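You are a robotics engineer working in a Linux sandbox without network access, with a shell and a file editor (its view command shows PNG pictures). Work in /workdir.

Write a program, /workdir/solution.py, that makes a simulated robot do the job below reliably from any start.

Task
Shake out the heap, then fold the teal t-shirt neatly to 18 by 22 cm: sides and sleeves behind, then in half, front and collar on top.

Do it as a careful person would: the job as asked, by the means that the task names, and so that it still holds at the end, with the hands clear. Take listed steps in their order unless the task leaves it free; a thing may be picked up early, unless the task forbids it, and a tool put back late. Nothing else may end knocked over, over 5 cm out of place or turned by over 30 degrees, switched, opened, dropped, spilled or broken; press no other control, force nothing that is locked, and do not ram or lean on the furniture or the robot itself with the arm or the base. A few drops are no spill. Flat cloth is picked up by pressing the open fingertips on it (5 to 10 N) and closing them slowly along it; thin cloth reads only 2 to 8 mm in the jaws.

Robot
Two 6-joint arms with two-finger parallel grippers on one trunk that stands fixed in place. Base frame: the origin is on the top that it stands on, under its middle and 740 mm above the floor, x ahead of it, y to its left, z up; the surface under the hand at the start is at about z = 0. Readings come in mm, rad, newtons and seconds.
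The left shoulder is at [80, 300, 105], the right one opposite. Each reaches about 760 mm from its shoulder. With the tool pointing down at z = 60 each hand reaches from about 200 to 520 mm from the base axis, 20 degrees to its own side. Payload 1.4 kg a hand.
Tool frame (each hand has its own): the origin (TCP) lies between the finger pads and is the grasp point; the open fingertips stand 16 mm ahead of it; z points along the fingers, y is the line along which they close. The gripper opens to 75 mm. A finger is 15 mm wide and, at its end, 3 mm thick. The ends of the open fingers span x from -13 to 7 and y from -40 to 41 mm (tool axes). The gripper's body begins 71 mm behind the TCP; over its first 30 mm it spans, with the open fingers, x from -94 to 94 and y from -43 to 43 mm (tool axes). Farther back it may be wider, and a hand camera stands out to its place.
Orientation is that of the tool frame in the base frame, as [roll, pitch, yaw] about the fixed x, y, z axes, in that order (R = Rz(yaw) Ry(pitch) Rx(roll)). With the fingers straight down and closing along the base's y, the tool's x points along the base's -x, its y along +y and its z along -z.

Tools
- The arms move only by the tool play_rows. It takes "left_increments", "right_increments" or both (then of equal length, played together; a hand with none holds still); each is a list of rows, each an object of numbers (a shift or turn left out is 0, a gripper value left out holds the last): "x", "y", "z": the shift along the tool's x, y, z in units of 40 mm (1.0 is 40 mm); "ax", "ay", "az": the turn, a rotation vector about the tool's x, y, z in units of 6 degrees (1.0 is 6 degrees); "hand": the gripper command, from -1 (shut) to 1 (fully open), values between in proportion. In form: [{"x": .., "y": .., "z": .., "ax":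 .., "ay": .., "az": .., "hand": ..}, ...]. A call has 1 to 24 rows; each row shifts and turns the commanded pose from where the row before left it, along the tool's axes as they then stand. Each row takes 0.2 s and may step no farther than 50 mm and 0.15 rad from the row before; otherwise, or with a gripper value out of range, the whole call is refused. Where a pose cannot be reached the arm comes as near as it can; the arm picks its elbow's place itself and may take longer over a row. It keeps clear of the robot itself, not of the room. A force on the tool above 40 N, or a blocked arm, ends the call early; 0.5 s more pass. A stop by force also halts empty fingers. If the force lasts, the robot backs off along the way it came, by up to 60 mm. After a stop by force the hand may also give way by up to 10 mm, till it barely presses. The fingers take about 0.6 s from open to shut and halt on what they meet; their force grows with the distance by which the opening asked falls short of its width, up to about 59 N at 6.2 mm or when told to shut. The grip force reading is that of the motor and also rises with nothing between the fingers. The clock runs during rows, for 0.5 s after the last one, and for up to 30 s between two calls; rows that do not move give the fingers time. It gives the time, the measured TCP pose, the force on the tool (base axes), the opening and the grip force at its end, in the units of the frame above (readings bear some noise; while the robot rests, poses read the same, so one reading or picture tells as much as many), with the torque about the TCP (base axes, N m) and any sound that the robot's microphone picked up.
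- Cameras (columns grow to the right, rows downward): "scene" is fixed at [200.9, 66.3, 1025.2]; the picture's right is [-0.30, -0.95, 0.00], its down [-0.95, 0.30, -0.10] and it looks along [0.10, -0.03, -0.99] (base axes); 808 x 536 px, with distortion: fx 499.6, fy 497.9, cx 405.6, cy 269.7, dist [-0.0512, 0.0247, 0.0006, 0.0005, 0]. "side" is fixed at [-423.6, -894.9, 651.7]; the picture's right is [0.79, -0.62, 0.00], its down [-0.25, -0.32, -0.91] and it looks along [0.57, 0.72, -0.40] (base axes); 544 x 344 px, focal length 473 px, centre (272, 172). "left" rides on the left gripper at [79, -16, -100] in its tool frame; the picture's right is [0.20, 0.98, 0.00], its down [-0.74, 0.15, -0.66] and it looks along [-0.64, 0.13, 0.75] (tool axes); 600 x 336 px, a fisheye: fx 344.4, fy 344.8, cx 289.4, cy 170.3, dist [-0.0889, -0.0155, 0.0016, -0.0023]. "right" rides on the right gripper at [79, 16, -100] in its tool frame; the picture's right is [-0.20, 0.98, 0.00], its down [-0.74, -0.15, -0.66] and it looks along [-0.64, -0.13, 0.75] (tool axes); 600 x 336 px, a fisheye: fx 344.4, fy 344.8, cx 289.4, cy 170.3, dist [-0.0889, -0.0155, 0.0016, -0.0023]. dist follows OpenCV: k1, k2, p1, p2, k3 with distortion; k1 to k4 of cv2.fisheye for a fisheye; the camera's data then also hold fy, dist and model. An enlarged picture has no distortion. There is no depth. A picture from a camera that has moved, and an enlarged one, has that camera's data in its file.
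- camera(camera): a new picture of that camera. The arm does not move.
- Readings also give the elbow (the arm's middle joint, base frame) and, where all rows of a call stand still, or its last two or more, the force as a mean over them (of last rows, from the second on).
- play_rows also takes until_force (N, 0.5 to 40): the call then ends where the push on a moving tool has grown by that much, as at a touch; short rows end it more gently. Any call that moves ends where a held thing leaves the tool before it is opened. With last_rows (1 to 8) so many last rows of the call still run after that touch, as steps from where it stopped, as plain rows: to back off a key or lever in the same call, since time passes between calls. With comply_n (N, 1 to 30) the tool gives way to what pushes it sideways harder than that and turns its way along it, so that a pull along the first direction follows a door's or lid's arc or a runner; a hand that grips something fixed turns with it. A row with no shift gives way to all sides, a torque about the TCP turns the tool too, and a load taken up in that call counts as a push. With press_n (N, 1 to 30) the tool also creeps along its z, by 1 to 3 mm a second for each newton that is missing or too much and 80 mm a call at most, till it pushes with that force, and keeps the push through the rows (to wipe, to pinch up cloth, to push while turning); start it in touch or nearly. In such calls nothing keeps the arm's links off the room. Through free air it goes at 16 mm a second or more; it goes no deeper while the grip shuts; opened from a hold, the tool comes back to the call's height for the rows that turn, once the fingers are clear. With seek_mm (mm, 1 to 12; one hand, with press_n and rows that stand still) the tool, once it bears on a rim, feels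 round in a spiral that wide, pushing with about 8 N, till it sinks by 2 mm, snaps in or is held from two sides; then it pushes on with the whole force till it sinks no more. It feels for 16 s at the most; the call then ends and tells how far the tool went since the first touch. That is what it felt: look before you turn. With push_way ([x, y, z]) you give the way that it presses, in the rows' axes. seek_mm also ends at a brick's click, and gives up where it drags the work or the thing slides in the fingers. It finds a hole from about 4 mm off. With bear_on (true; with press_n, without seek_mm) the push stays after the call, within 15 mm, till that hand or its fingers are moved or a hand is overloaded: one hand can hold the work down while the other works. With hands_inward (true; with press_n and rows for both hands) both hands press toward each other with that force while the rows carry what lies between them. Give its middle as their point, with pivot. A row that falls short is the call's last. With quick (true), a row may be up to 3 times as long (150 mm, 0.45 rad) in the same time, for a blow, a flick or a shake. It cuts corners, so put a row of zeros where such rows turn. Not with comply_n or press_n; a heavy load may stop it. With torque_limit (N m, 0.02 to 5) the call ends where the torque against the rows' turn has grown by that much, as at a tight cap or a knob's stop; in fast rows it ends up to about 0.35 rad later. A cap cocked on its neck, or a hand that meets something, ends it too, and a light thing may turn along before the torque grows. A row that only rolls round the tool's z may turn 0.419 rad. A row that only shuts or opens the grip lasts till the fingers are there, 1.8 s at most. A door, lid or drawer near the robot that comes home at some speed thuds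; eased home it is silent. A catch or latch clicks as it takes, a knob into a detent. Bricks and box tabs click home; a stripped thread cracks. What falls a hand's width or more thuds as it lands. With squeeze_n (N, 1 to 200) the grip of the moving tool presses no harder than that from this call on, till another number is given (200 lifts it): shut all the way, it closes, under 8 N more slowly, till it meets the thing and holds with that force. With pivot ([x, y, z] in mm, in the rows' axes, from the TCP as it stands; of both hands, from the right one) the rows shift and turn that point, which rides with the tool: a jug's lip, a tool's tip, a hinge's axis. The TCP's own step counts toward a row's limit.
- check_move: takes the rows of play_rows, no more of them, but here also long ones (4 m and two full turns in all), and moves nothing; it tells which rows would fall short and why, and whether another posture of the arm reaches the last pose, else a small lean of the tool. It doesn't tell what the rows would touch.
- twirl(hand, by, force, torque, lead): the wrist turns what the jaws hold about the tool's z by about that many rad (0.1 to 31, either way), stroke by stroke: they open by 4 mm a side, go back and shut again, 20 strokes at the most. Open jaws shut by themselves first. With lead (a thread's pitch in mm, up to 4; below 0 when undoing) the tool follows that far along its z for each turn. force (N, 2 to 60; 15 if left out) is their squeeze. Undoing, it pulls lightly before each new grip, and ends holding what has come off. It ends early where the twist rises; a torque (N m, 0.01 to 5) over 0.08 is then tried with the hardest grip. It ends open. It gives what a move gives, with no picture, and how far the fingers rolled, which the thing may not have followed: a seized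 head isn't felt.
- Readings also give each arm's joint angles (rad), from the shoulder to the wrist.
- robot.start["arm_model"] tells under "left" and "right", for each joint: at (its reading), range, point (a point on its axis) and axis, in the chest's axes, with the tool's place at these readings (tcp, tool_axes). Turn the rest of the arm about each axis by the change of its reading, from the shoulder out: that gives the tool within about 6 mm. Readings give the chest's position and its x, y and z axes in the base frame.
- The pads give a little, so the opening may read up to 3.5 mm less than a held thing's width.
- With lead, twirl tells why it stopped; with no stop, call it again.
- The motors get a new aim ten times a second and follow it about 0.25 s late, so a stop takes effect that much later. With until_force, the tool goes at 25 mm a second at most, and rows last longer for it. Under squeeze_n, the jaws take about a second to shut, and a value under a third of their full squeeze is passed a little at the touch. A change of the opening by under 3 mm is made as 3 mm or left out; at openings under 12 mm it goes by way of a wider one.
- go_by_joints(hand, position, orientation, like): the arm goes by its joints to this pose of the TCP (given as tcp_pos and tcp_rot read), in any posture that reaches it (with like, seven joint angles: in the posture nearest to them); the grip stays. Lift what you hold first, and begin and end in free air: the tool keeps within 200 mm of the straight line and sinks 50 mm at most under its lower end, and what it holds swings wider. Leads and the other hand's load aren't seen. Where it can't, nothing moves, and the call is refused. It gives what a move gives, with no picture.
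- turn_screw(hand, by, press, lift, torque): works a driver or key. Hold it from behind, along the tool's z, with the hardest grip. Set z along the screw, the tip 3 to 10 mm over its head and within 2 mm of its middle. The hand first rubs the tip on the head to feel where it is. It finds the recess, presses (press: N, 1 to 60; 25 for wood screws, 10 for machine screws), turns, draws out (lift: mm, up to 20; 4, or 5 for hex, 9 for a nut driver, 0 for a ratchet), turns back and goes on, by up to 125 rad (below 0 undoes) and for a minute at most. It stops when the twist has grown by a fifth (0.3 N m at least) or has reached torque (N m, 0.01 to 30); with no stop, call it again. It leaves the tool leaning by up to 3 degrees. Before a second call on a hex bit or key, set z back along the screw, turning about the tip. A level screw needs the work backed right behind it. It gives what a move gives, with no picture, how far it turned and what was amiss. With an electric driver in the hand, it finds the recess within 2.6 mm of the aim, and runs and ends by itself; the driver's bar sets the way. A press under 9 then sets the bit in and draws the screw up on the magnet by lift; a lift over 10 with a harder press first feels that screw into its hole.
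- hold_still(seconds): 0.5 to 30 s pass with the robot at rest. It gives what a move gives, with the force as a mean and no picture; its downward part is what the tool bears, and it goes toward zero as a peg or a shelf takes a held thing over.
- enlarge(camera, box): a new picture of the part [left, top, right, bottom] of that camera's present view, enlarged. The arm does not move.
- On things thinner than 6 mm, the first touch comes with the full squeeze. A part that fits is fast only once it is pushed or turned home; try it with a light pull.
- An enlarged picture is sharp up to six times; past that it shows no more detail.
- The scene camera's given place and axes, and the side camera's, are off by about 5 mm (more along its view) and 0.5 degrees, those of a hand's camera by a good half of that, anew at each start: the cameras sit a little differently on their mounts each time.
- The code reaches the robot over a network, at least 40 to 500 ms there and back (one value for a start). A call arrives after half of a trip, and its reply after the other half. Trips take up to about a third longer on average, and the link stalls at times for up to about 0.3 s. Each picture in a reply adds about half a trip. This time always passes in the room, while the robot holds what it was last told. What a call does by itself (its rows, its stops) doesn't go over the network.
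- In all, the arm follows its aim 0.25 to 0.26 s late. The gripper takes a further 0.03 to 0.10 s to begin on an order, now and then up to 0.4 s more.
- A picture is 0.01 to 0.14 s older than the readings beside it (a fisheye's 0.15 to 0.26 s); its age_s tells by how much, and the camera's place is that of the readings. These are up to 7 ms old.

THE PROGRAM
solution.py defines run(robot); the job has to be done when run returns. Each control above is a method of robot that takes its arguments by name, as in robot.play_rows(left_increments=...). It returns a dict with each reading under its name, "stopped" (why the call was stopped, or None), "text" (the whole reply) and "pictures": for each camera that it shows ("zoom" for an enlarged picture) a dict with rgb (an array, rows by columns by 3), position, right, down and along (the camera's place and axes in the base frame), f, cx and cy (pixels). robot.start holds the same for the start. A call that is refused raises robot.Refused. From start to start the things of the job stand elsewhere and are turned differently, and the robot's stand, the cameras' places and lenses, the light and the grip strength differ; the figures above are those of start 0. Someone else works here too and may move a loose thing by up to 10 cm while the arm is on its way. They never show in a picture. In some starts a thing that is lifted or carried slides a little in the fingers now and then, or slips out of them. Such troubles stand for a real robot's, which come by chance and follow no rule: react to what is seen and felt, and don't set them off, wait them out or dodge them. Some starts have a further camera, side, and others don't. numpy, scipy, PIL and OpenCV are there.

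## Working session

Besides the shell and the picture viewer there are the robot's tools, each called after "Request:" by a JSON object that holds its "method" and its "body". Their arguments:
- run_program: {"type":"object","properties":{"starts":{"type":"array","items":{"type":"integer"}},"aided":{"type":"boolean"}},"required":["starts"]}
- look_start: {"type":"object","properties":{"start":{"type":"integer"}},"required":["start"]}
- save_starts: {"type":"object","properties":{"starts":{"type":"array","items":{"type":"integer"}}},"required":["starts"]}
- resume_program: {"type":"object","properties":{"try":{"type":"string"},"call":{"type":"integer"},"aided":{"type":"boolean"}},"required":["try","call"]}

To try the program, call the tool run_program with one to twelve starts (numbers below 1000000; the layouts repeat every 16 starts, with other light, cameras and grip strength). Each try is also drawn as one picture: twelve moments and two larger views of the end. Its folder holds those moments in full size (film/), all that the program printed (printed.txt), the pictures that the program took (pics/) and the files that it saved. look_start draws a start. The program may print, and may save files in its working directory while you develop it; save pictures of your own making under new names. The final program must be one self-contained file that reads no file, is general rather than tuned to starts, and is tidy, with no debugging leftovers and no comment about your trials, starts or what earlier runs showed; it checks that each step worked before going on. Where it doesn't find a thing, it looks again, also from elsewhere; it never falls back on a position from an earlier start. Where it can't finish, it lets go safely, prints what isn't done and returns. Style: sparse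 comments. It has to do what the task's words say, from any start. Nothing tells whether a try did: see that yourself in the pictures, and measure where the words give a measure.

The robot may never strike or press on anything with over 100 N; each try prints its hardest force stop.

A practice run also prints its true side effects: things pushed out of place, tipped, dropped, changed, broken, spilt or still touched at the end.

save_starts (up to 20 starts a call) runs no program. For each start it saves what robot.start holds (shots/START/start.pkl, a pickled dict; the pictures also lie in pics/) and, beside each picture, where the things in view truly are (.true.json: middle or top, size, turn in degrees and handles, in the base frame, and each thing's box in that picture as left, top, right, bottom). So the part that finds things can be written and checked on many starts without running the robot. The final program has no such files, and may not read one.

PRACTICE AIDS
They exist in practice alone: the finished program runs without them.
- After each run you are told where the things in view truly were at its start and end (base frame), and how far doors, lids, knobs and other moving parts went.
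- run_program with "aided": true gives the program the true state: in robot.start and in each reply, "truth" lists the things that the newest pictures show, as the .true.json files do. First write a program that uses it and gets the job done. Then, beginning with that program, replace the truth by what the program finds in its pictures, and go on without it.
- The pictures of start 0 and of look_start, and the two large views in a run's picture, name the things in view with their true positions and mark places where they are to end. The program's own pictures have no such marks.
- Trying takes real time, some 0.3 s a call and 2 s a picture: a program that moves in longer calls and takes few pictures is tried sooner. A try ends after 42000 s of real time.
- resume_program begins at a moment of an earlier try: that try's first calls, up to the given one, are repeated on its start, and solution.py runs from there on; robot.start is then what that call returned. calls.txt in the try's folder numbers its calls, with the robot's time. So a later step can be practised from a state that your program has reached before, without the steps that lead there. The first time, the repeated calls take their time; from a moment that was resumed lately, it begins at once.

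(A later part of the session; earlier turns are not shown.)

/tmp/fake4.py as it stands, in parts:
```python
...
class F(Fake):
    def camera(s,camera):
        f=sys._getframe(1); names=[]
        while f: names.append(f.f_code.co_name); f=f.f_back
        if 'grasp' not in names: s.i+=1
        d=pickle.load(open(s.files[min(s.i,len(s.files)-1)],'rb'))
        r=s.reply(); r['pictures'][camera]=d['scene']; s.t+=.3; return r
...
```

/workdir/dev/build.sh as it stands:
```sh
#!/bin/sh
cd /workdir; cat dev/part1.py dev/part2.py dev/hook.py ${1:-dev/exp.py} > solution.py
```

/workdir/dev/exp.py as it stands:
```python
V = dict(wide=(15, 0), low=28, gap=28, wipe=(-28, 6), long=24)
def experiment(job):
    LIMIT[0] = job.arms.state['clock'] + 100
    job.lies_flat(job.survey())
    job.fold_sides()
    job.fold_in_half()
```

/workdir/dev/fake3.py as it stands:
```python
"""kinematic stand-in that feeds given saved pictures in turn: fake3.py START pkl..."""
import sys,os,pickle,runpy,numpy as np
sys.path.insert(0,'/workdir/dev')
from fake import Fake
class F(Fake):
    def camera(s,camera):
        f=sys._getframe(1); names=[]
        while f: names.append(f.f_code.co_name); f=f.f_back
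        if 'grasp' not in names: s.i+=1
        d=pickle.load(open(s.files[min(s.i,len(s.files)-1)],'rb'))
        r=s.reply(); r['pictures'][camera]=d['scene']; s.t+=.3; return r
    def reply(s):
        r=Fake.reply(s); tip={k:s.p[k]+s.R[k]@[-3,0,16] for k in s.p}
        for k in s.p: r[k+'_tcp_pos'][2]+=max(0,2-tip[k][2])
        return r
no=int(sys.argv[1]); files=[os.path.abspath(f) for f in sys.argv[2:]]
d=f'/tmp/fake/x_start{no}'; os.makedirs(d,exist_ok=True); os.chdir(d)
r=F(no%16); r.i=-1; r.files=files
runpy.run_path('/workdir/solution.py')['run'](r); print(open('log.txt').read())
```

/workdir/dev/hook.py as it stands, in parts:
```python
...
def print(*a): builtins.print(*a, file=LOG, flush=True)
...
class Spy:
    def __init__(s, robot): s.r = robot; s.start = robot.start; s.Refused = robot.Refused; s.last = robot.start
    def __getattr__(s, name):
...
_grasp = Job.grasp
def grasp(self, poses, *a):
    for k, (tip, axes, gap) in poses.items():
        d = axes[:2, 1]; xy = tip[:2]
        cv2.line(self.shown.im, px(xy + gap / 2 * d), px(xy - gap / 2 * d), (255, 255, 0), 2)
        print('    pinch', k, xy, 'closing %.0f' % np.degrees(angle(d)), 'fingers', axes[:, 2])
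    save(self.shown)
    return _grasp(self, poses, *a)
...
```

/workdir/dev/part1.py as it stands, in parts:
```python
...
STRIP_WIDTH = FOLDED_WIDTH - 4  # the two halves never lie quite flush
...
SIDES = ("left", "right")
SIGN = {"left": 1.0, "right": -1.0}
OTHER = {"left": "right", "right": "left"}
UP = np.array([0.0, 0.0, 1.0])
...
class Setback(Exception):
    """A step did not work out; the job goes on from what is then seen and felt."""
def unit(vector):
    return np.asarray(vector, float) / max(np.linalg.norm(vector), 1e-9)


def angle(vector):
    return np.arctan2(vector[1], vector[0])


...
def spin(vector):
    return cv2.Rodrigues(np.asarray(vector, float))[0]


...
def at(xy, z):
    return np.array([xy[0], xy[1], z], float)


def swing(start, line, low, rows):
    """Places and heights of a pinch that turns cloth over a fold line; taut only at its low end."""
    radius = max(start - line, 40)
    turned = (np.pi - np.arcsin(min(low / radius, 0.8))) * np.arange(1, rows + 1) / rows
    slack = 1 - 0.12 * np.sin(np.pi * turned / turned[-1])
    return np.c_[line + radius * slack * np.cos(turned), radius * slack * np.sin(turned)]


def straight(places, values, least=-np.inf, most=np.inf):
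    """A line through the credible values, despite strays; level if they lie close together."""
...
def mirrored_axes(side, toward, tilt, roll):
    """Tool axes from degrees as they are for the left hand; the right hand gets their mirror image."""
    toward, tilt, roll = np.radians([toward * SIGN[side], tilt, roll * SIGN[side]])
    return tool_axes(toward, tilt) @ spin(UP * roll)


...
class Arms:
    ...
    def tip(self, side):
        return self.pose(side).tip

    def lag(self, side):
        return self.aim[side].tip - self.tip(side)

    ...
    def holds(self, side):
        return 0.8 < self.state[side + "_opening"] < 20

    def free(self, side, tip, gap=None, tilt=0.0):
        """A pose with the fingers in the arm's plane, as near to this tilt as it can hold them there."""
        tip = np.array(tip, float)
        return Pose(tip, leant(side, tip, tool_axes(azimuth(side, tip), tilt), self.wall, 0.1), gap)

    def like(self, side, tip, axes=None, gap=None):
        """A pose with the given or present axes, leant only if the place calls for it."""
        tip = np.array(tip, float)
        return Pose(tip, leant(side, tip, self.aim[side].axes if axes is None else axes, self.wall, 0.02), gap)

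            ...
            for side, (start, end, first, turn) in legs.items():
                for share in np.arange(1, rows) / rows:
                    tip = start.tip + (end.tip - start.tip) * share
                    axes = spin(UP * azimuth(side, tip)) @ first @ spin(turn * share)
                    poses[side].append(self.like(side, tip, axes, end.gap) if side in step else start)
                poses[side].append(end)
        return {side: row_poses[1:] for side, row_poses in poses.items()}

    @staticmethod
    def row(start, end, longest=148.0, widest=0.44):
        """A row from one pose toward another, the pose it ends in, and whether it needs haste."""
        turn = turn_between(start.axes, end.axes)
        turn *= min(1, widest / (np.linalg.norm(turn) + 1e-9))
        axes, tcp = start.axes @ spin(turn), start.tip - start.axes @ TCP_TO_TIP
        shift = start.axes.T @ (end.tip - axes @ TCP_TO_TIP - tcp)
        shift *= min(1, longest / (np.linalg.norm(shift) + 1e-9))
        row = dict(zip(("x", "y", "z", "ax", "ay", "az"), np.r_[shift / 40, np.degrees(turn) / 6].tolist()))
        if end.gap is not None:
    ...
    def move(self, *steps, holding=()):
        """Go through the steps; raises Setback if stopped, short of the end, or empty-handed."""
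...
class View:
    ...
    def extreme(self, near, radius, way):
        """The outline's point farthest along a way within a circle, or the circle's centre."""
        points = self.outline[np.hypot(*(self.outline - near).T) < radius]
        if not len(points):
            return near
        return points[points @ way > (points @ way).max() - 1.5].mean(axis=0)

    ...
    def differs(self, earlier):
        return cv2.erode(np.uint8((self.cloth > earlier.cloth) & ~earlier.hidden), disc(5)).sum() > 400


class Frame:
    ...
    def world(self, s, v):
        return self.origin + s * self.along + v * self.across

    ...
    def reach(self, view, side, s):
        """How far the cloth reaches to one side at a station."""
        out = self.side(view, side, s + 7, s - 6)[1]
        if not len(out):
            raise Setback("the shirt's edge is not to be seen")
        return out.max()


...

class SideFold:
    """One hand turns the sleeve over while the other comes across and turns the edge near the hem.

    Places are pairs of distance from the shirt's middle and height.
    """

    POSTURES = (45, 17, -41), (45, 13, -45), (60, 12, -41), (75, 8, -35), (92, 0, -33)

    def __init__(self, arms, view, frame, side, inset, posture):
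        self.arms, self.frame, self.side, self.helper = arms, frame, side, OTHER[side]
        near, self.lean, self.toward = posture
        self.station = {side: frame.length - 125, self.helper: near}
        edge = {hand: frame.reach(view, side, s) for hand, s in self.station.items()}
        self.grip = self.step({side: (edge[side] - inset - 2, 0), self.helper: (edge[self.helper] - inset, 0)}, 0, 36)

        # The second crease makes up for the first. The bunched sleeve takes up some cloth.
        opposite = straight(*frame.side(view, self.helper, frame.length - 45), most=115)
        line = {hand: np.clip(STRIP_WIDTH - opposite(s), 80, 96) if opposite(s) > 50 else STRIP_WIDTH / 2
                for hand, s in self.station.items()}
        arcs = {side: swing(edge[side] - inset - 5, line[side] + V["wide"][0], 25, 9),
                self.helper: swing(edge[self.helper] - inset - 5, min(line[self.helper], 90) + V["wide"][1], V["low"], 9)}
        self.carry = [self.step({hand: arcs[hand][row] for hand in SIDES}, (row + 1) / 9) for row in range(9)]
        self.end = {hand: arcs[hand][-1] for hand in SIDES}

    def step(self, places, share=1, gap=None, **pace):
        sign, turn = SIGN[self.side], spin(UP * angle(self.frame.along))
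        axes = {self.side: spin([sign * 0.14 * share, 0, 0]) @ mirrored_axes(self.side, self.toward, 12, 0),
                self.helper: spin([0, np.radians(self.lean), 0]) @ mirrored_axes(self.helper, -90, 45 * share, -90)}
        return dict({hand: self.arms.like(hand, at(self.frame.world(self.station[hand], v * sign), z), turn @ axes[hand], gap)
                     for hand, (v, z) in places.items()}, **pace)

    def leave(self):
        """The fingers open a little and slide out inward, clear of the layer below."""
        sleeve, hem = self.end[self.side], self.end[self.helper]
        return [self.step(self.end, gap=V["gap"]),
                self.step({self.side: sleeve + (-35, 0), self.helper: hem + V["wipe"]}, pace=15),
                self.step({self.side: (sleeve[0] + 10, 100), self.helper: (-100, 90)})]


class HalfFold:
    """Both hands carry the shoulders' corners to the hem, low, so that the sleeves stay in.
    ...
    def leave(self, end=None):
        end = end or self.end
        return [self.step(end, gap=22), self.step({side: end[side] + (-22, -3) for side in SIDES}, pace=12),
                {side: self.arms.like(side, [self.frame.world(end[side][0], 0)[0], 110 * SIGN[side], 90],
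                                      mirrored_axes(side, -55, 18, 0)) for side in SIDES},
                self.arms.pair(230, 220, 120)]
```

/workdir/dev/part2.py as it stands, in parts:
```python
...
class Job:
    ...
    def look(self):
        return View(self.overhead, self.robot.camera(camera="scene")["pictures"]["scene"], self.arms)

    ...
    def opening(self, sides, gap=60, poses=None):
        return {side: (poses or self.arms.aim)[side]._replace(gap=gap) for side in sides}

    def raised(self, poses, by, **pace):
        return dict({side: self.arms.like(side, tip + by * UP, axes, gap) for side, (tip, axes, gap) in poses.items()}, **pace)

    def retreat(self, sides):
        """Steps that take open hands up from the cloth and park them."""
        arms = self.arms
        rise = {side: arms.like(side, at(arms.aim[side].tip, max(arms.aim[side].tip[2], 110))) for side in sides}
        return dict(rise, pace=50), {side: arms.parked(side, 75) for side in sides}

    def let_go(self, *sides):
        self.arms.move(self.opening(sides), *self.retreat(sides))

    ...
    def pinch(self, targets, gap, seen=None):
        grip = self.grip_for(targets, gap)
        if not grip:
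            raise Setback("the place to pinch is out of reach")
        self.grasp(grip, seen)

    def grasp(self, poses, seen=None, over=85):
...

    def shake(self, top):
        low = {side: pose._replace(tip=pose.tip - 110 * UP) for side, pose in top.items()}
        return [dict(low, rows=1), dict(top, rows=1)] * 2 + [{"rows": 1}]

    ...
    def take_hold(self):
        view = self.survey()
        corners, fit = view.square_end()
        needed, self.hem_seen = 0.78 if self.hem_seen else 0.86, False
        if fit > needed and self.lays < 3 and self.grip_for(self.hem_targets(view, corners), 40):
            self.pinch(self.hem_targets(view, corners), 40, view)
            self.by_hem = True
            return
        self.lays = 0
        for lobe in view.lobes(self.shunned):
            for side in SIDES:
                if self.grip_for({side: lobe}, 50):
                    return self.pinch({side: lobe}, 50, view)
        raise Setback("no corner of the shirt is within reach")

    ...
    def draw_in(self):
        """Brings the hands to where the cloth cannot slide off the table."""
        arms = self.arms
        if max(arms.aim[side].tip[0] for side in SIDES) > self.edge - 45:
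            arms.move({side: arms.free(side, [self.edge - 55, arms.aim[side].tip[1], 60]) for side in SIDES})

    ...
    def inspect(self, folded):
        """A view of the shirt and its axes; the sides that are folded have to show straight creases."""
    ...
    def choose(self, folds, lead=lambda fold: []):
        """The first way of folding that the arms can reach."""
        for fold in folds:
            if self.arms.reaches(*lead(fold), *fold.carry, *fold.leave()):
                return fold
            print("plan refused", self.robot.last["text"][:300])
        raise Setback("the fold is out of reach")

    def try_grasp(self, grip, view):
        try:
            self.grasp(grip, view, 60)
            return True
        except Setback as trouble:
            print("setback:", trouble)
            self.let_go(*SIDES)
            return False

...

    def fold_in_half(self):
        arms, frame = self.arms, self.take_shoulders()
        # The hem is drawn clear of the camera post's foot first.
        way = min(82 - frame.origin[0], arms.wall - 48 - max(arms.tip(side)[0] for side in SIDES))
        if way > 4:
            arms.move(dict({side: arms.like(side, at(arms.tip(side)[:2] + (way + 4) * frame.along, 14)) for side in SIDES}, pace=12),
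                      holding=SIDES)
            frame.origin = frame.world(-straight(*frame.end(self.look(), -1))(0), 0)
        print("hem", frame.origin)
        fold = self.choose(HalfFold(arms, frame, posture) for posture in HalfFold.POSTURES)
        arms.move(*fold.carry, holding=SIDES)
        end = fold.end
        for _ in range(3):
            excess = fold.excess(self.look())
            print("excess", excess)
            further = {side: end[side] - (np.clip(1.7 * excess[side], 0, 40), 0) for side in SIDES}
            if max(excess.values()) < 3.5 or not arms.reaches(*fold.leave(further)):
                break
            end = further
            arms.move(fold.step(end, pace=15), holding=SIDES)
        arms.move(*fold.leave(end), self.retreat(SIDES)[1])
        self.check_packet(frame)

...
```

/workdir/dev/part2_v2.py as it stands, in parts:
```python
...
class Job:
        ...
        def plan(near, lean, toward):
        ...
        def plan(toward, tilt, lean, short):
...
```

```bash
cd /workdir; cat runs/022_start9/log.txt | cut -c1-200; cat runs/022_start9/printed.txt
```

```text
began 01:53:47 /workdir/runs/022_start9 {'wide': (15, 0), 'low': 28, 'gap': 28, 'wipe': (-28, 6), 'long': 24}
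Traceback (most recent call last):
  File "solution.py", line 1062, in run
    try: experiment(Job(Spy(robot)))
                    ~~~^^^^^^^^^^^^
  File "solution.py", line 595, in __init__
    self.overhead = Overhead(robot.start["pictures"]["scene"])
                             ~~~~~~~~~~~~~~~~~~~~~~~^^^^^^^^^
KeyError: 'scene'
```

```bash
cd /workdir && python3 - <<'E'
h=open('dev/hook.py').read()
h=h.replace("s.start = robot.start; s.Refused = robot.Refused; s.last = robot.start","s.Refused = robot.Refused; s.start = s.last = robot.start if 'scene' in (robot.start.get('pictures') or {}) else {**robot.start, **robot.camera(camera='scene')}")
open('dev/hook.py','w').write(h)
E
sh dev/build.sh; grep -n "s.start" solution.py
```

```text
993:    def __init__(s, robot): s.r = robot; s.Refused = robot.Refused; s.start = s.last = robot.start if 'scene' in (robot.start.get('pictures') or {}) else {**robot.start, **robot.camera(camera='scene')}
```

Request:
{"method": "resume_program", "body": {"try": "021_start9", "call": 37, "aided": true}}

```text
start 9: the program ran to its end; ended at 150 s after 44 calls; force stops 0; side effects: none; picture: runs/023_start9/film.png
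truly, at the start (base frame, mm): teal t-shirt middle [236.0, -255.0, 32.0], its own corners (two of the hem, then the upper outer ends) [[204.0, -273.0, 2.0], [231.0, -219.0, 1.0], [235.0, -159.0, 1.0], [265.0, -311.0, 1.0]], the middle of its top edge [258.0, -236.0, 61.0], 19% lying open; black diamond middle [260.0, -567.0, 17.0], turned -106.0 degrees; beige diamond middle [185.0, -567.0, 8.0], turned -68.0 degrees; gold diamond middle [260.0, -652.0, 13.0], turned -64.0 degrees; beige diamond middle [110.0, -567.0, 8.0], turned -94.0 degrees; black diamond middle [185.0, -652.0, 17.0], turned -111.0 degrees
truly, at the end (base frame, mm): teal t-shirt middle [277.0, -15.0, 8.0], its own corners (two of the hem, then the upper outer ends) [[53.0, -145.0, 2.0], [58.0, 18.0, 21.0], [368.0, 53.0, 13.0], [362.0, -86.0, 4.0]], the middle of its top edge [476.0, 25.0, 2.0], 63% lying open; black diamond middle [260.0, -567.0, 17.0], turned -106.0 degrees; beige diamond middle [185.0, -567.0, 8.0], turned -68.0 degrees; beige diamond middle [110.0, -567.0, 8.0], turned -94.0 degrees; gold diamond middle [260.0, -652.0, 13.0], turned -64.0 degrees; black diamond middle [185.0, -652.0, 17.0], turned -111.0 degrees; beige diamond middle [110.0, -652.0, 8.0], turned -70.0 degrees
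```

```bash
cd /workdir; cat runs/023_start9/log.txt | cut -c1-220; python3 dev/top.py dev/m.png 3 $(ls runs/023_start9/v*.pkl | tail -n +2)
```

```text
began 01:55:39 /workdir/runs/023_start9 {'wide': (15, 0), 'low': 28, 'gap': 28, 'wipe': (-28, 6), 'long': 24}
#1    v01_experiment area 131422 print 0 open 0.89 top 33.0 [[76, -153, 2], [67, 148, 4], [376, 192, 4], [392, -127, 1], [485, 29, 2]]
flat? [75.29 -6.45] [1.   0.08] 422.5087084456501 153.03223910101465 6.106743261749671 183.42286612748586
#2    v02_fold_side area 131417 print 0 open 0.89 top 33.0 [[76, -153, 2], [67, 148, 4], [376, 192, 4], [392, -127, 1], [485, 29, 2]]
frame [75.29 -6.45] [1.   0.08] 422.50870844565003
    pinch left [357.15 191.39] closing 54 fingers [ 0.17 -0.12 -0.98]
    pinch right [107.83 142.96] closing 95 fingers [-0.29 -0.02 -0.96]
#5 [94.0|55] grasp l [354 196  68] e[-3  4  8] F[-1  1  0] o35.9 f0 t0 | r [120 149  68] e[13  6  8] F[-2 -5 -4] o35.9 f0 t3
#7 [95.9|69] grasp l [361 193   3] e[ 4  2 10] F[-1  1  6] o35.9 f0 t0 | r [119 149   8] e[11  6 15] F[1 2 1] o35.9 f0 t1
#8 [98.4|121] grasp l [362 190   3] e[ 5 -1 13] F[0 1 6] o4.6 f52 t-0 | r [118 148   6] e[11  5 17] F[ 1 -1  3] o2.4 f52 t1
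#9 [101.0|172] fold_side l [364  63  30] e[-4  4  5] F[0 1 0] o4.3 f52 t5 | r [125  44  29] e[8 4 1] F[1 3 0] o2.4 f52 t42
#10    v03_fold_side area 63158 print 0 open 0.69 top 53.0 [[71, -152, 2], [74, 63, 39], [370, 51, 24], [389, -126, 1], [483, 31, 2]]
#11 [105.2|223] fold_side l [291 415 164] e[ 1  5 -1] F[-2  0 -2] o74.8 f0 t0 | r [ 294 -409  168] e[4 1 3] F[ 0  1 -1] o75.1 f0 t1
#12    v04_fold_side area 102380 print 0 open 0.69 top 42.0 [[71, -152, 2], [66, 25, 22], [375, 59, 13], [389, -126, 1], [483, 31, 2]]
frame [65.38 -4.07] [1.   0.08] 430.2376759291792
   crease left [89. 88. 88. 88. 89. 89. 88. 86. 84. 82. 81. 80. 80. 80. 80. 76.]
    pinch right [ 384.49 -160.43] closing 136 fingers [ 0.15  0.15 -0.98]
    pinch left [ 121.93 -142.72] closing 95 fingers [-0.29 -0.02 -0.96]
#15 [109.2|233] grasp l [ 123 -135   65] e[1 8 5] F[-2  7 -1] o35.9 f0 t-1 | r [ 385 -164   64] e[ 0 -4  4] F[-3 -2  0] o35.9 f0 t0
#17 [111.0|245] grasp l [ 124 -140    6] e[ 2  3 13] F[ 0 -1  2] o35.9 f0 t-1 | r [ 391 -161    6] e[ 7  0 13] F[2 0 6] o35.9 f0 t-0
#18 [112.4|270] grasp l [ 122 -139    4] e[ 0  4 17] F[0 2 3] o0.0 f40 t-1 | r [ 389 -155    6] e[ 4  5 16] F[1 0 8] o2.4 f52 t1
setback: the left hand holds no cloth
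#19 [116.2|305] let_go l [291 410 167] e[1 0 2] F[-2 -2 -3] o74.8 f0 t-1 | r [ 289 -406  164] e[-1  4 -1] F[-1  1 -3] o75.1 f0 t1
#20    v05_fold_side area 100536 print 0 open 0.68 top 42.0 [[67, -155, 2], [63, 13, 21], [372, 56, 13], [384, -117, 1], [481, 30, 2]]
frame [59.27 -6.43] [1.   0.09] 434.7099803953275
   crease left [80. 79. 80. 81. 82. 83. 83. 82. 80. 79. 78. 78. 78. 78. 78. 76.]
    pinch right [ 381.76 -142.53] closing 136 fingers [ 0.14  0.15 -0.98]
    pinch left [ 115.68 -137.75] closing 95 fingers [-0.29 -0.02 -0.96]
#23 [120.0|315] grasp l [ 117 -128   66] e[ 2 10  6] F[-2  5 -2] o35.9 f0 t-1 | r [ 384 -144   62] e[ 3 -1  2] F[ 0  0 -1] o35.9 f0 t0
#25 [122.0|326] grasp l [ 117 -137    5] e[ 1  1 12] F[1 1 3] o35.9 f0 t-1 | r [ 390 -142    6] e[ 8  1 13] F[ 0 -1  8] o35.9 f0 t-0
#26 [124.0|366] grasp l [ 116 -137    4] e[ 1  1 17] F[1 0 5] o0.0 f41 t-1 | r [ 388 -138    7] e[ 6  4 14] F[0 0 7] o2.7 f52 t1
setback: the left hand holds no cloth
#27 [127.8|403] let_go l [292 410 169] e[2 0 4] F[-2 -1 -3] o75.1 f0 t-1 | r [ 292 -406  166] e[2 4 1] F[-3  1 -2] o75.1 f0 t1
#28    v06_fold_side area 98629 print 0 open 0.67 top 42.0 [[62, -154, 2], [62, 14, 21], [371, 56, 13], [376, -104, 1], [480, 30, 2]]
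frame [57.48 -6.27] [1.   0.08] 435.4540559570826
   crease left [81. 80. 80. 81. 82. 83. 82. 81. 79. 78. 77. 77. 77. 77. 77. 75.]
    ? arms apart (11, 'row', 8, 'balls', 6, 9)
    pinch right [ 380.44 -140.26] closing 136 fingers [ 0.14  0.15 -0.98]
    pinch left [ 114.75 -148.69] closing 95 fingers [-0.29 -0.02 -0.96]
    ? arms apart (11, 'row', 8, 'balls', 6, 9)
#31 [131.7|414] grasp l [ 114 -140   67] e[0 8 7] F[-3  5 -2] o35.9 f0 t-1 | r [ 381 -146   66] e[ 1 -5  6] F[-4 -2 -1] o35.9 f0 t0
#33 [133.5|425] grasp l [ 114 -147    6] e[-1  1 13] F[-1  3  1] o35.9 f0 t-1 | r [ 388 -142    6] e[ 7 -2 13] F[-1  0  6] o35.9 f0 t-0
#34 [134.9|452] grasp l [ 111 -146    4] e[-4  3 17] F[ 1 -1  4] o0.0 f40 t-1 | r [ 386 -138    6] e[ 5  2 14] F[-1  0  5] o2.2 f52 t1
setback: the left hand holds no cloth
#35 [138.7|488] let_go l [287 412 165] e[-3  2  0] F[-1 -1 -1] o75.1 f0 t-1 | r [ 290 -406  166] e[0 4 1] F[-1  1 -3] o75.1 f0 t1
#36    v07_fold_side area 96420 print 0 open 0.66 top 42.0 [[56, -151, 2], [59, 16, 21], [369, 53, 13], [369, -95, 3], [477, 26, 2]]
frame [55.26 -2.08] [1.   0.07] 433.3530123005409
   crease left [79. 78. 78. 80. 80. 81. 81. 79. 78. 77. 76. 76. 76. 76. 77. 74.]
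    ? arms apart (13, 'row', 8, 'balls', 6, 9)
    pinch right [ 373.1 -129.9] closing 135 fingers [ 0.15  0.15 -0.98]
    pinch left [ 109.72 -138.61] closing 94 fingers [-0.29 -0.02 -0.96]
    ? arms apart (13, 'row', 8, 'balls', 6, 9)
#39 [142.6|498] grasp l [ 107 -135   64] e[-2  4  4] F[ 0  0 -1] o35.9 f0 t-1 | r [ 375 -137   63] e[ 2 -7  3] F[-3 -1 -1] o35.9 f0 t0
#41 [144.5|508] grasp l [ 107 -140    6] e[-2 -1 13] F[0 0 2] o35.9 f0 t-1 | r [ 381 -130    6] e[ 8  0 13] F[-1 -1  7] o35.9 f0 t-0
#42 [146.5|541] grasp l [ 105 -138    4] e[-5  1 17] F[0 0 4] o0.0 f40 t-1 | r [ 380 -125    6] e[ 7  4 13] F[1 0 6] o2.4 f46 t1
setback: the left hand holds no cloth
#43 [150.2|577] let_go l [287 410 167] e[-3  0  2] F[-2 -1 -2] o74.8 f0 t-1 | r [ 292 -406  167] e[2 4 2] F[-1  0 -1] o74.8 f0 t1
Traceback (most recent call last):
  File "solution.py", line 1062, in run
    try: experiment(Job(Spy(robot)))
         ~~~~~~~~~~^^^^^^^^^^^^^^^^^
  File "solution.py", line 1068, in experiment
    job.fold_sides()
    ~~~~~~~~~~~~~~^^
  File "solution.py", line 894, in fold_sides
    self.fold_side("right", ("left",))
    ~~~~~~~~~~~~~~^^^^^^^^^^^^^^^^^^^^
  File "solution.py", line 905, in fold_side
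    raise Setback(f"the {side} edge could not be picked up")
<run_path>.Setback: the right edge could not be picked up
```

View /workdir/dev/m.png

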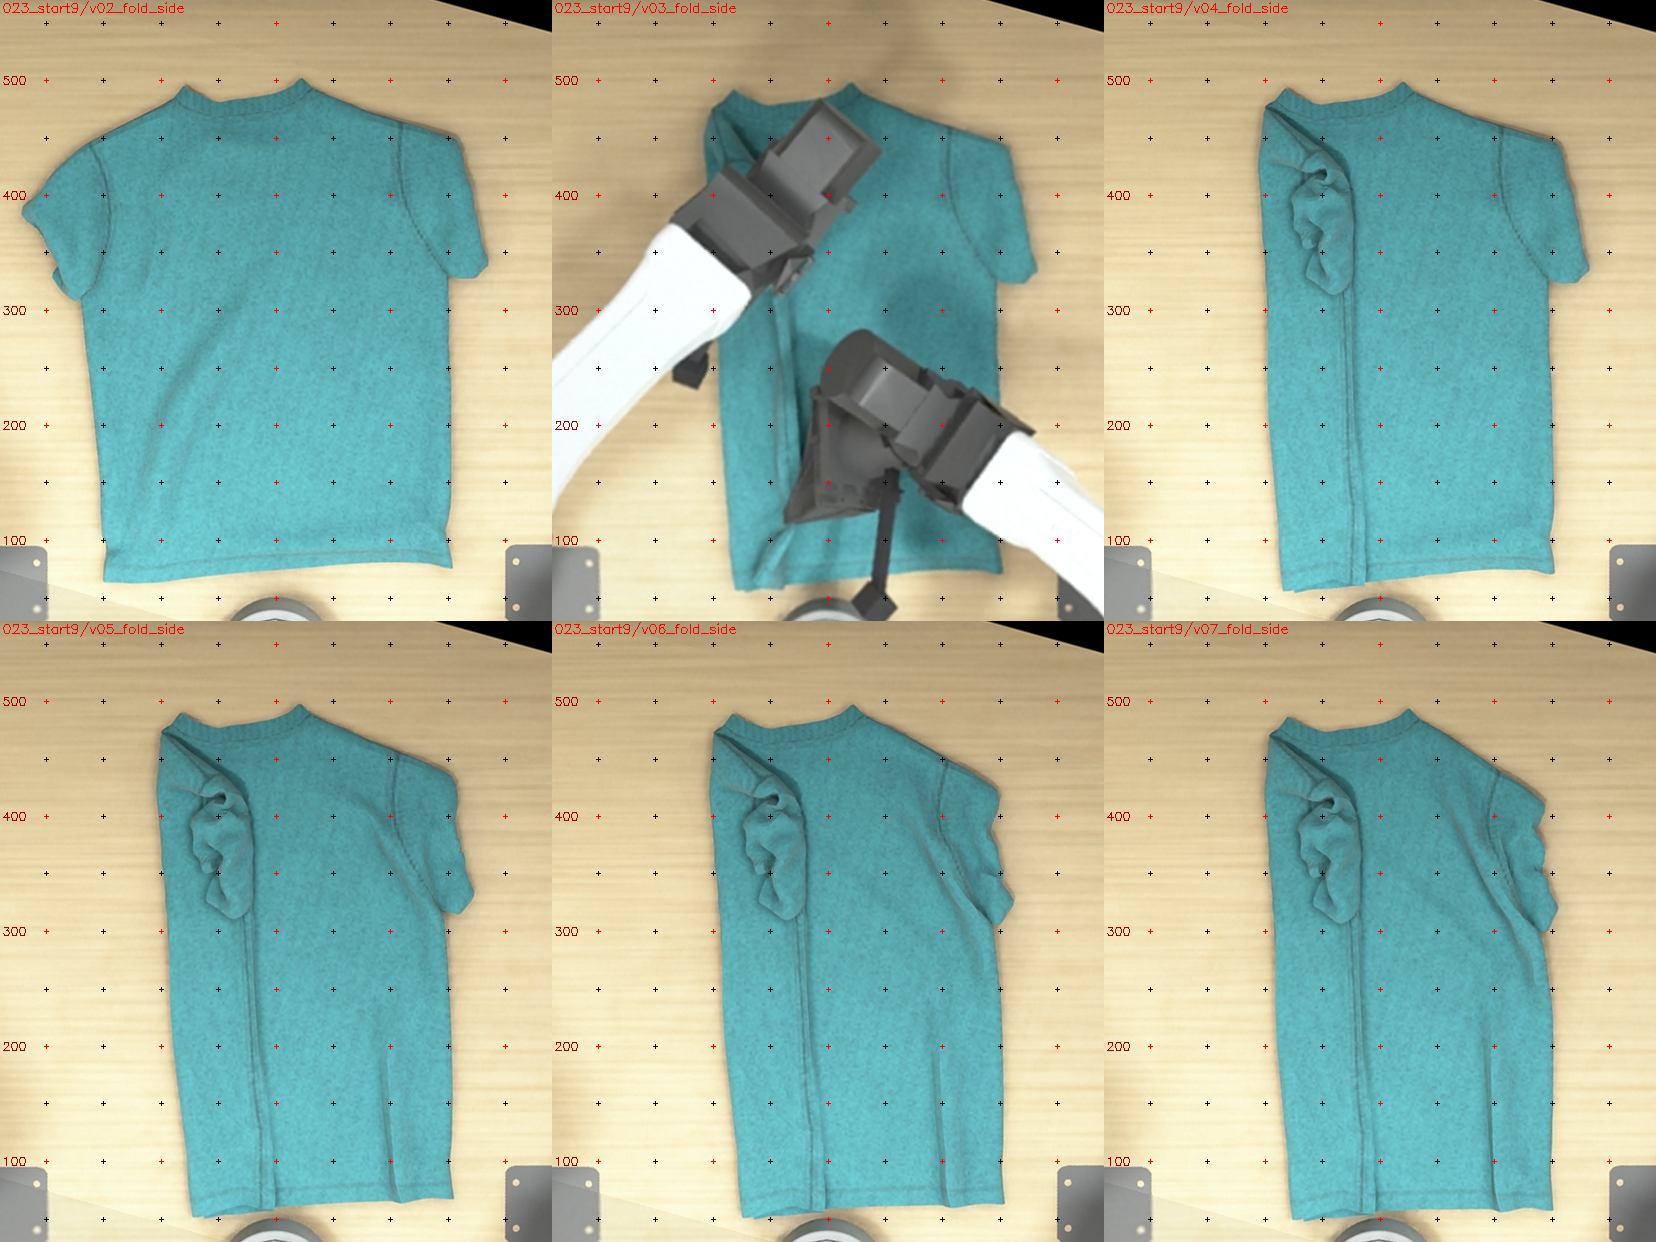

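```bash
cd /workdir && python3 - <<'E'
p=open('dev/part1.py').read()
a=p.index('class SideFold:'); b=p.index('    def leave(self):\n        """The fingers open a little and slide')
p=p[:a]+'''class SideFold:
    """One hand turns the sleeve over while the other comes across and turns the edge near the hem.

    Places are pairs of distance from the shirt's middle and height.
    """

    POSTURES = (45, 17, -41), (45, 13, -45), (60, 12, -41), (75, 8, -35), (92, 0, -33)
    # Depth of the pinch and tilt of the crossing hand, whose outer finger has to scrape the table.
    PINCHES = (8, -5), (7, -12), (13, 2)

    def __init__(self, arms, view, frame, side, posture):
        self.arms, self.frame, self.side, self.helper = arms, frame, side, OTHER[side]
        near, self.lean, self.toward = posture
        self.station = {side: frame.length - 125, self.helper: near}
        edge = {hand: frame.reach(view, side, s) for hand, s in self.station.items()}
        self.grips = [self.step({hand: (edge[hand] - depth, 0) for hand in SIDES}, tilt / 45, 36) for depth, tilt in self.PINCHES]

        # The second crease makes up for the first. The bunched sleeve takes up some cloth.
        opposite = straight(*frame.side(view, self.helper, frame.length - 45), most=115)
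        line = {hand: np.clip(STRIP_WIDTH - opposite(s), 80, 96) if opposite(s) > 50 else STRIP_WIDTH / 2
                for hand, s in self.station.items()}
        print("   edge", edge, "line", line)
        arcs = {side: swing(edge[side] - 13, line[side] + V["wide"][0], 25, 9),
                self.helper: swing(edge[self.helper] - 13, min(line[self.helper], 90) + V["wide"][1], V["low"], 9)}
        self.carry = [self.step({hand: arcs[hand][row] for hand in SIDES}, (row + 1) / 9) for row in range(9)]
        self.end = {hand: arcs[hand][-1] for hand in SIDES}

    def step(self, places, share=1, gap=None, **pace):
        sign, turn = SIGN[self.side], spin(UP * angle(self.frame.along))
        axes = {self.side: spin([sign * 0.14 * share, 0, 0]) @ mirrored_axes(self.side, self.toward, 12, 0),
                self.helper: spin([0, np.radians(self.lean), 0]) @ mirrored_axes(self.helper, -90, 45 * share, -90)}
        return dict({hand: self.arms.like(hand, at(self.frame.world(self.station[hand], v * sign), z), turn @ axes[hand], gap)
                     for hand, (v, z) in places.items()}, **pace)

'''+p[b:]
open('dev/part1.py','w').write(p)

q=open('dev/part2.py').read()
a=q.index('        self.grasp(grip, seen)\n'); b=q.index('    def shake(self, top)')
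q=q[:a]+'''        self.grasp([grip], seen)

    def grasp(self, grips, seen=None, over=85):
        """Pinches the cloth; a hand that misses tries the next grip. seen is checked again on arrival."""
        arms = self.arms
        steps, empty = [self.raised(grips[0], over)], list(grips[0])
        if seen is not None:
            arms.move(steps.pop())
            if self.look().differs(seen):
                raise Setback("the shirt has been moved")
        for grip in grips:
            poses = {side: grip[side] for side in empty}
            arms.move(*steps, self.raised(poses, 22, pace=50), self.raised(poses, -7, rows=2))
            pressed = {side: self.pressing(side) for side in empty}
            arms.move(pressed, self.opening(empty, 0, pressed))
            empty = [side for side in empty if not arms.holds(side)]
            if not empty:
                return
            steps = [self.raised(self.opening(empty, 0), 40), {"rows": 1}]
        arms.move(*steps)
        raise Setback(f"the {empty[0]} hand caught no cloth")

    def pressing(self, side):
        """The pose in which the fingertips, now on the cloth or nearly, press with about 7 N."""
        aim, sunk, push = self.arms.aim[side], -self.arms.lag(side)[2], self.arms.state[side + "_force"][2]
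        return aim._replace(tip=aim.tip - UP * max(0, 8 - sunk, min(2 * (7 - push), 19 - sunk)))

'''+q[b:]
q=q.replace('''            self.pinch(self.hem_targets(view, corners), 40, view)
            self.by_hem = True
            return
''','''            return self.take_hem(view, corners)
''')
q=q.replace('''    @staticmethod
    def hem_targets''','''    def take_hem(self, view, corners):
        try:
            self.pinch(self.hem_targets(view, corners), 40, view)
            self.by_hem = True
        except Setback:
            self.lays += 1
            self.hem_seen = True
            self.let_go(*SIDES)
            raise

    @staticmethod
    def hem_targets''')
q=q.replace('''        self.pinch(self.hem_targets(view, corners), 40, view)

    def lies_flat''','''        self.take_hem(view, corners)

    def lies_flat''')
a=q.index('    def try_grasp'); b=q.index('    def fold_in_half')
q=q[:a]+'''    def try_grasp(self, grips, view):
        try:
            self.grasp(grips, view, 60)
            return True
        except Setback as trouble:
            print("setback:", trouble)
            self.let_go(*SIDES)
            return False

    def fold_sides(self):
        self.fold_side("left", ())
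        self.fold_side("right", ("left",))

    def fold_side(self, side, folded):
        for _ in range(2):
            view, frame = self.inspect(folded)
            fold = self.choose((SideFold(self.arms, view, frame, side, posture) for posture in SideFold.POSTURES),
                               lambda plan: [self.raised(plan.grips[0], 60), plan.grips[0], self.opening(SIDES, 0, plan.grips[0])])
            if self.try_grasp(fold.grips, view):
                self.arms.move(*fold.carry, holding=SIDES)
                self.look()  # DEBUG
                return self.arms.move(*fold.leave(), self.retreat(SIDES)[1])
        raise Setback(f"the {side} edge could not be picked up")

    def take_shoulders(self):
        for _ in range(2):
            view, frame = self.inspect(SIDES)
            if self.try_grasp([HalfFold.grip(self.arms, view, frame, depth) for depth in (11, 18, 6)], view):
                return frame
        raise Setback("the shoulders could not be picked up")

'''+q[b:]
q=q.replace('''        if max(arms.aim[side].tip[0] for side in SIDES) > self.edge - 45:
            arms.move({side: arms.free(side, [self.edge - 55, arms.aim[side].tip[1], 60]) for side in SIDES})''','''        beyond = [side for side in SIDES if arms.holds(side) and arms.aim[side].tip[0] > self.edge - 45]
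        if beyond:
            arms.move({side: arms.free(side, [self.edge - 55, arms.aim[side].tip[1], 60]) for side in beyond})''')
open('dev/part2.py','w').write(q)
p=open('dev/part1.py').read()
p=p.replace('''    def step(self, places, share=1, gap=None, **pace):
        poses = {}
''','''    @classmethod
    def grip(cls, arms, view, frame, depth):
        poses = {}
        for side in SIDES:
            out = SIGN[side] * frame.across
            corner = view.extreme(frame.world(frame.length - 20, SIGN[side] * STRIP_WIDTH / 2), 45, unit(frame.along + 2 * out))
            place = corner - depth * unit(frame.along + out) - 5 * frame.along  # slanted fingers slide ahead
            poses[side] = arms.like(side, at(place, 0), spin(UP * angle(frame.along)) @ mirrored_axes(side, *cls.GRIP), 36)
        return poses

    def step(self, places, share=1, gap=None, **pace):
        poses = {}
''')
open('dev/part1.py','w').write(p)
h=open('dev/hook.py').read()
h=h.replace("def grasp(self, poses, *a):\n    for k, (tip, axes, gap) in poses.items():","def grasp(self, poses, *a):\n    for k, (tip, axes, gap) in poses[0].items():")
open('dev/hook.py','w').write(h)
E
sed -i 's/wide=(15, 0)/wide=(18, 0)/' dev/exp.py; sh dev/build.sh;  R=runs/023_start9; python3 dev/fake3.py 9 $R/v0[12345]*.pkl 2>&1 | cut -c1-200
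```

```text
began 02:06:13 /tmp/fake/x_start9 {'wide': (18, 0), 'low': 28, 'gap': 28, 'wipe': (-28, 6), 'long': 24}
#1 [1.5|0] survey l [290 410 165] e[0 0 0] F[0 0 0] o75.0 f0 t-0 | r [ 290 -410  165] e[0 0 0] F[0 0 0] o75.0 f0 t0
#2    v01_experiment area 131391 print 0 open 0.19 top 97.0 [[204, -273, 2], [231, -219, 1], [235, -159, 1], [265, -311, 1], [258, -236, 61]]
flat? [74.78 -6.36] [1.   0.08] 422.761436292886 153.03800256890045 5.857419001161972 183.2606744895792
#3    v02_fold_side area 131387 print 0 open 0.19 top 97.0 [[204, -273, 2], [231, -219, 1], [235, -159, 1], [265, -311, 1], [258, -236, 61]]
frame [74.79 -6.43] [1.   0.08] 422.79974068638256
   edge {'left': np.float64(183.10553773057651), 'right': np.float64(154.1097622762813)} line {'left': 88.0, 'right': 88.0}
    pinch left [357.28 192.42] closing 54 fingers [ 0.17 -0.14 -0.98]
    pinch right [107.7  142.87] closing 96 fingers [-0.28 -0.11 -0.95]
#6 [4.9|0] grasp l [357 192  60] e[0 0 0] F[0 0 0] o36.0 f0 t-1 | r [108 143  60] e[0 0 0] F[0 0 0] o36.0 f0 t2
#8 [6.5|0] grasp l [357 192   2] e[0 0 9] F[0 0 0] o36.0 f0 t-1 | r [108 143   2] e[0 0 9] F[0 0 0] o36.0 f0 t-5
#9 [7.6|0] grasp l [357 192   2] e[ 0  0 19] F[0 0 0] o4 f0 t-1 | r [108 143   2] e[ 0  0 19] F[0 0 0] o4 f0 t-5
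#10 [10.1|0] fold_side l [368  65  25] e[0 0 0] F[0 0 0] o4 f0 t6 | r [116  40  28] e[0 0 0] F[0 0 0] o4 f0 t43
#11    v03_fold_side area 63212 print 0 open 0.19 top 97.0 [[204, -273, 2], [231, -219, 1], [235, -159, 1], [265, -311, 1], [258, -236, 61]]
#12 [13.7|0] fold_side l [290 410 165] e[0 0 0] F[0 0 0] o75.0 f0 t0 | r [ 290 -410  165] e[0 0 0] F[0 0 0] o75.0 f0 t0
#13    v04_fold_side area 102411 print 0 open 0.19 top 97.0 [[204, -273, 2], [231, -219, 1], [235, -159, 1], [265, -311, 1], [258, -236, 61]]
frame [64.64 -4.09] [1.   0.08] 430.78185406525574
   crease left [89. 88. 88. 88. 89. 89. 88. 86. 83. 81. 81. 80. 80. 80. 80. 76.]
   edge {'right': np.float64(192.21242383351955), 'left': np.float64(150.64725024734778)} line {'right': np.float64(95.64297226011958), 'left': np.float64(86.81672587093915)}
    pinch left [ 120.83 -142.71] closing 93 fingers [-0.3   0.06 -0.95]
    pinch right [ 384.09 -163.41] closing 136 fingers [ 0.14  0.16 -0.98]
#16 [16.8|1] grasp l [ 121 -143   60] e[0 0 0] F[0 0 0] o36.0 f0 t0 | r [ 384 -163   60] e[0 0 0] F[0 0 0] o36.0 f0 t1
#18 [18.4|1] grasp l [ 121 -143    2] e[0 0 9] F[0 0 0] o36.0 f0 t5 | r [ 384 -163    2] e[0 0 9] F[0 0 0] o36.0 f0 t1
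#19 [19.5|1] grasp l [ 121 -143    2] e[ 0  0 19] F[0 0 0] o4 f0 t5 | r [ 384 -163    2] e[ 0  0 19] F[0 0 0] o4 f0 t1
#20 [22.0|1] fold_side l [113 -45  28] e[0 0 0] F[0 0 0] o4 f0 t-43 | r [374 -33  25] e[0 0 0] F[0 0 0] o4 f0 t-6
#21    v05_fold_side area 100524 print 0 open 0.19 top 97.0 [[204, -273, 2], [231, -219, 1], [235, -159, 1], [265, -311, 1], [258, -236, 61]]
#22 [25.8|1] fold_side l [290 410 165] e[0 0 0] F[0 0 0] o75.0 f0 t-0 | r [ 290 -410  165] e[0 0 0] F[0 0 0] o75.0 f0 t0
#23    v06_take_shoulders area 100524 print 0 open 0.19 top 97.0 [[204, -273, 2], [231, -219, 1], [235, -159, 1], [265, -311, 1], [258, -236, 61]]
frame [ 61.97 -37.67] [1.   0.03] 433.3308799791839
   crease left [113. 113. 116. 118. 120. 122. 123. 123. 122. 123. 124. 125. 126. 128. 129. 126.]
Traceback (most recent call last):
  File "/workdir/solution.py", line 1086, in run
    try: experiment(Job(Spy(robot)))
         ~~~~~~~~~~^^^^^^^^^^^^^^^^^
  File "/workdir/solution.py", line 1093, in experiment
    job.fold_in_half()
    ~~~~~~~~~~~~~~~~^^
  File "/workdir/solution.py", line 946, in fold_in_half
    arms, frame = self.arms, self.take_shoulders()
                             ~~~~~~~~~~~~~~~~~~~^^
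  File "/workdir/solution.py", line 940, in take_shoulders
    view, frame = self.inspect(SIDES)
                  ~~~~~~~~~~~~^^^^^^^
  File "/workdir/solution.py", line 903, in inspect
    raise Setback(f"the {side} side is not folded straight")
<run_path>.Setback: the left side is not folded straight
```

Request:
{"method": "resume_program", "body": {"try": "021_start9", "call": 37, "aided": true}}

```text
start 9: the program ran to its end; ended at 140 s after 39 calls; force stops 0; side effects: none; picture: runs/024_start9/film.png
truly, at the start (base frame, mm): teal t-shirt middle [236.0, -255.0, 32.0], its own corners (two of the hem, then the upper outer ends) [[204.0, -273.0, 2.0], [231.0, -219.0, 1.0], [235.0, -159.0, 1.0], [265.0, -311.0, 1.0]], the middle of its top edge [258.0, -236.0, 61.0], 19% lying open; black diamond middle [260.0, -567.0, 17.0], turned -106.0 degrees; beige diamond middle [185.0, -567.0, 8.0], turned -68.0 degrees; gold diamond middle [260.0, -652.0, 13.0], turned -64.0 degrees; beige diamond middle [110.0, -567.0, 8.0], turned -94.0 degrees; black diamond middle [185.0, -652.0, 17.0], turned -111.0 degrees
truly, at the end (base frame, mm): teal t-shirt middle [232.0, -6.0, 15.0], its own corners (two of the hem, then the upper outer ends) [[106.0, -63.0, 17.0], [96.0, -15.0, 14.0], [259.0, 50.0, 20.0], [287.0, -49.0, 17.0]], the middle of its top edge [151.0, 14.0, 12.0], 29% lying open; black diamond middle [260.0, -567.0, 17.0], turned -106.0 degrees; beige diamond middle [185.0, -567.0, 8.0], turned -68.0 degrees; beige diamond middle [110.0, -567.0, 8.0], turned -94.0 degrees; gold diamond middle [260.0, -652.0, 13.0], turned -64.0 degrees; black diamond middle [185.0, -652.0, 17.0], turned -111.0 degrees; beige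 diamond middle [110.0, -652.0, 8.0], turned -70.0 degrees
```

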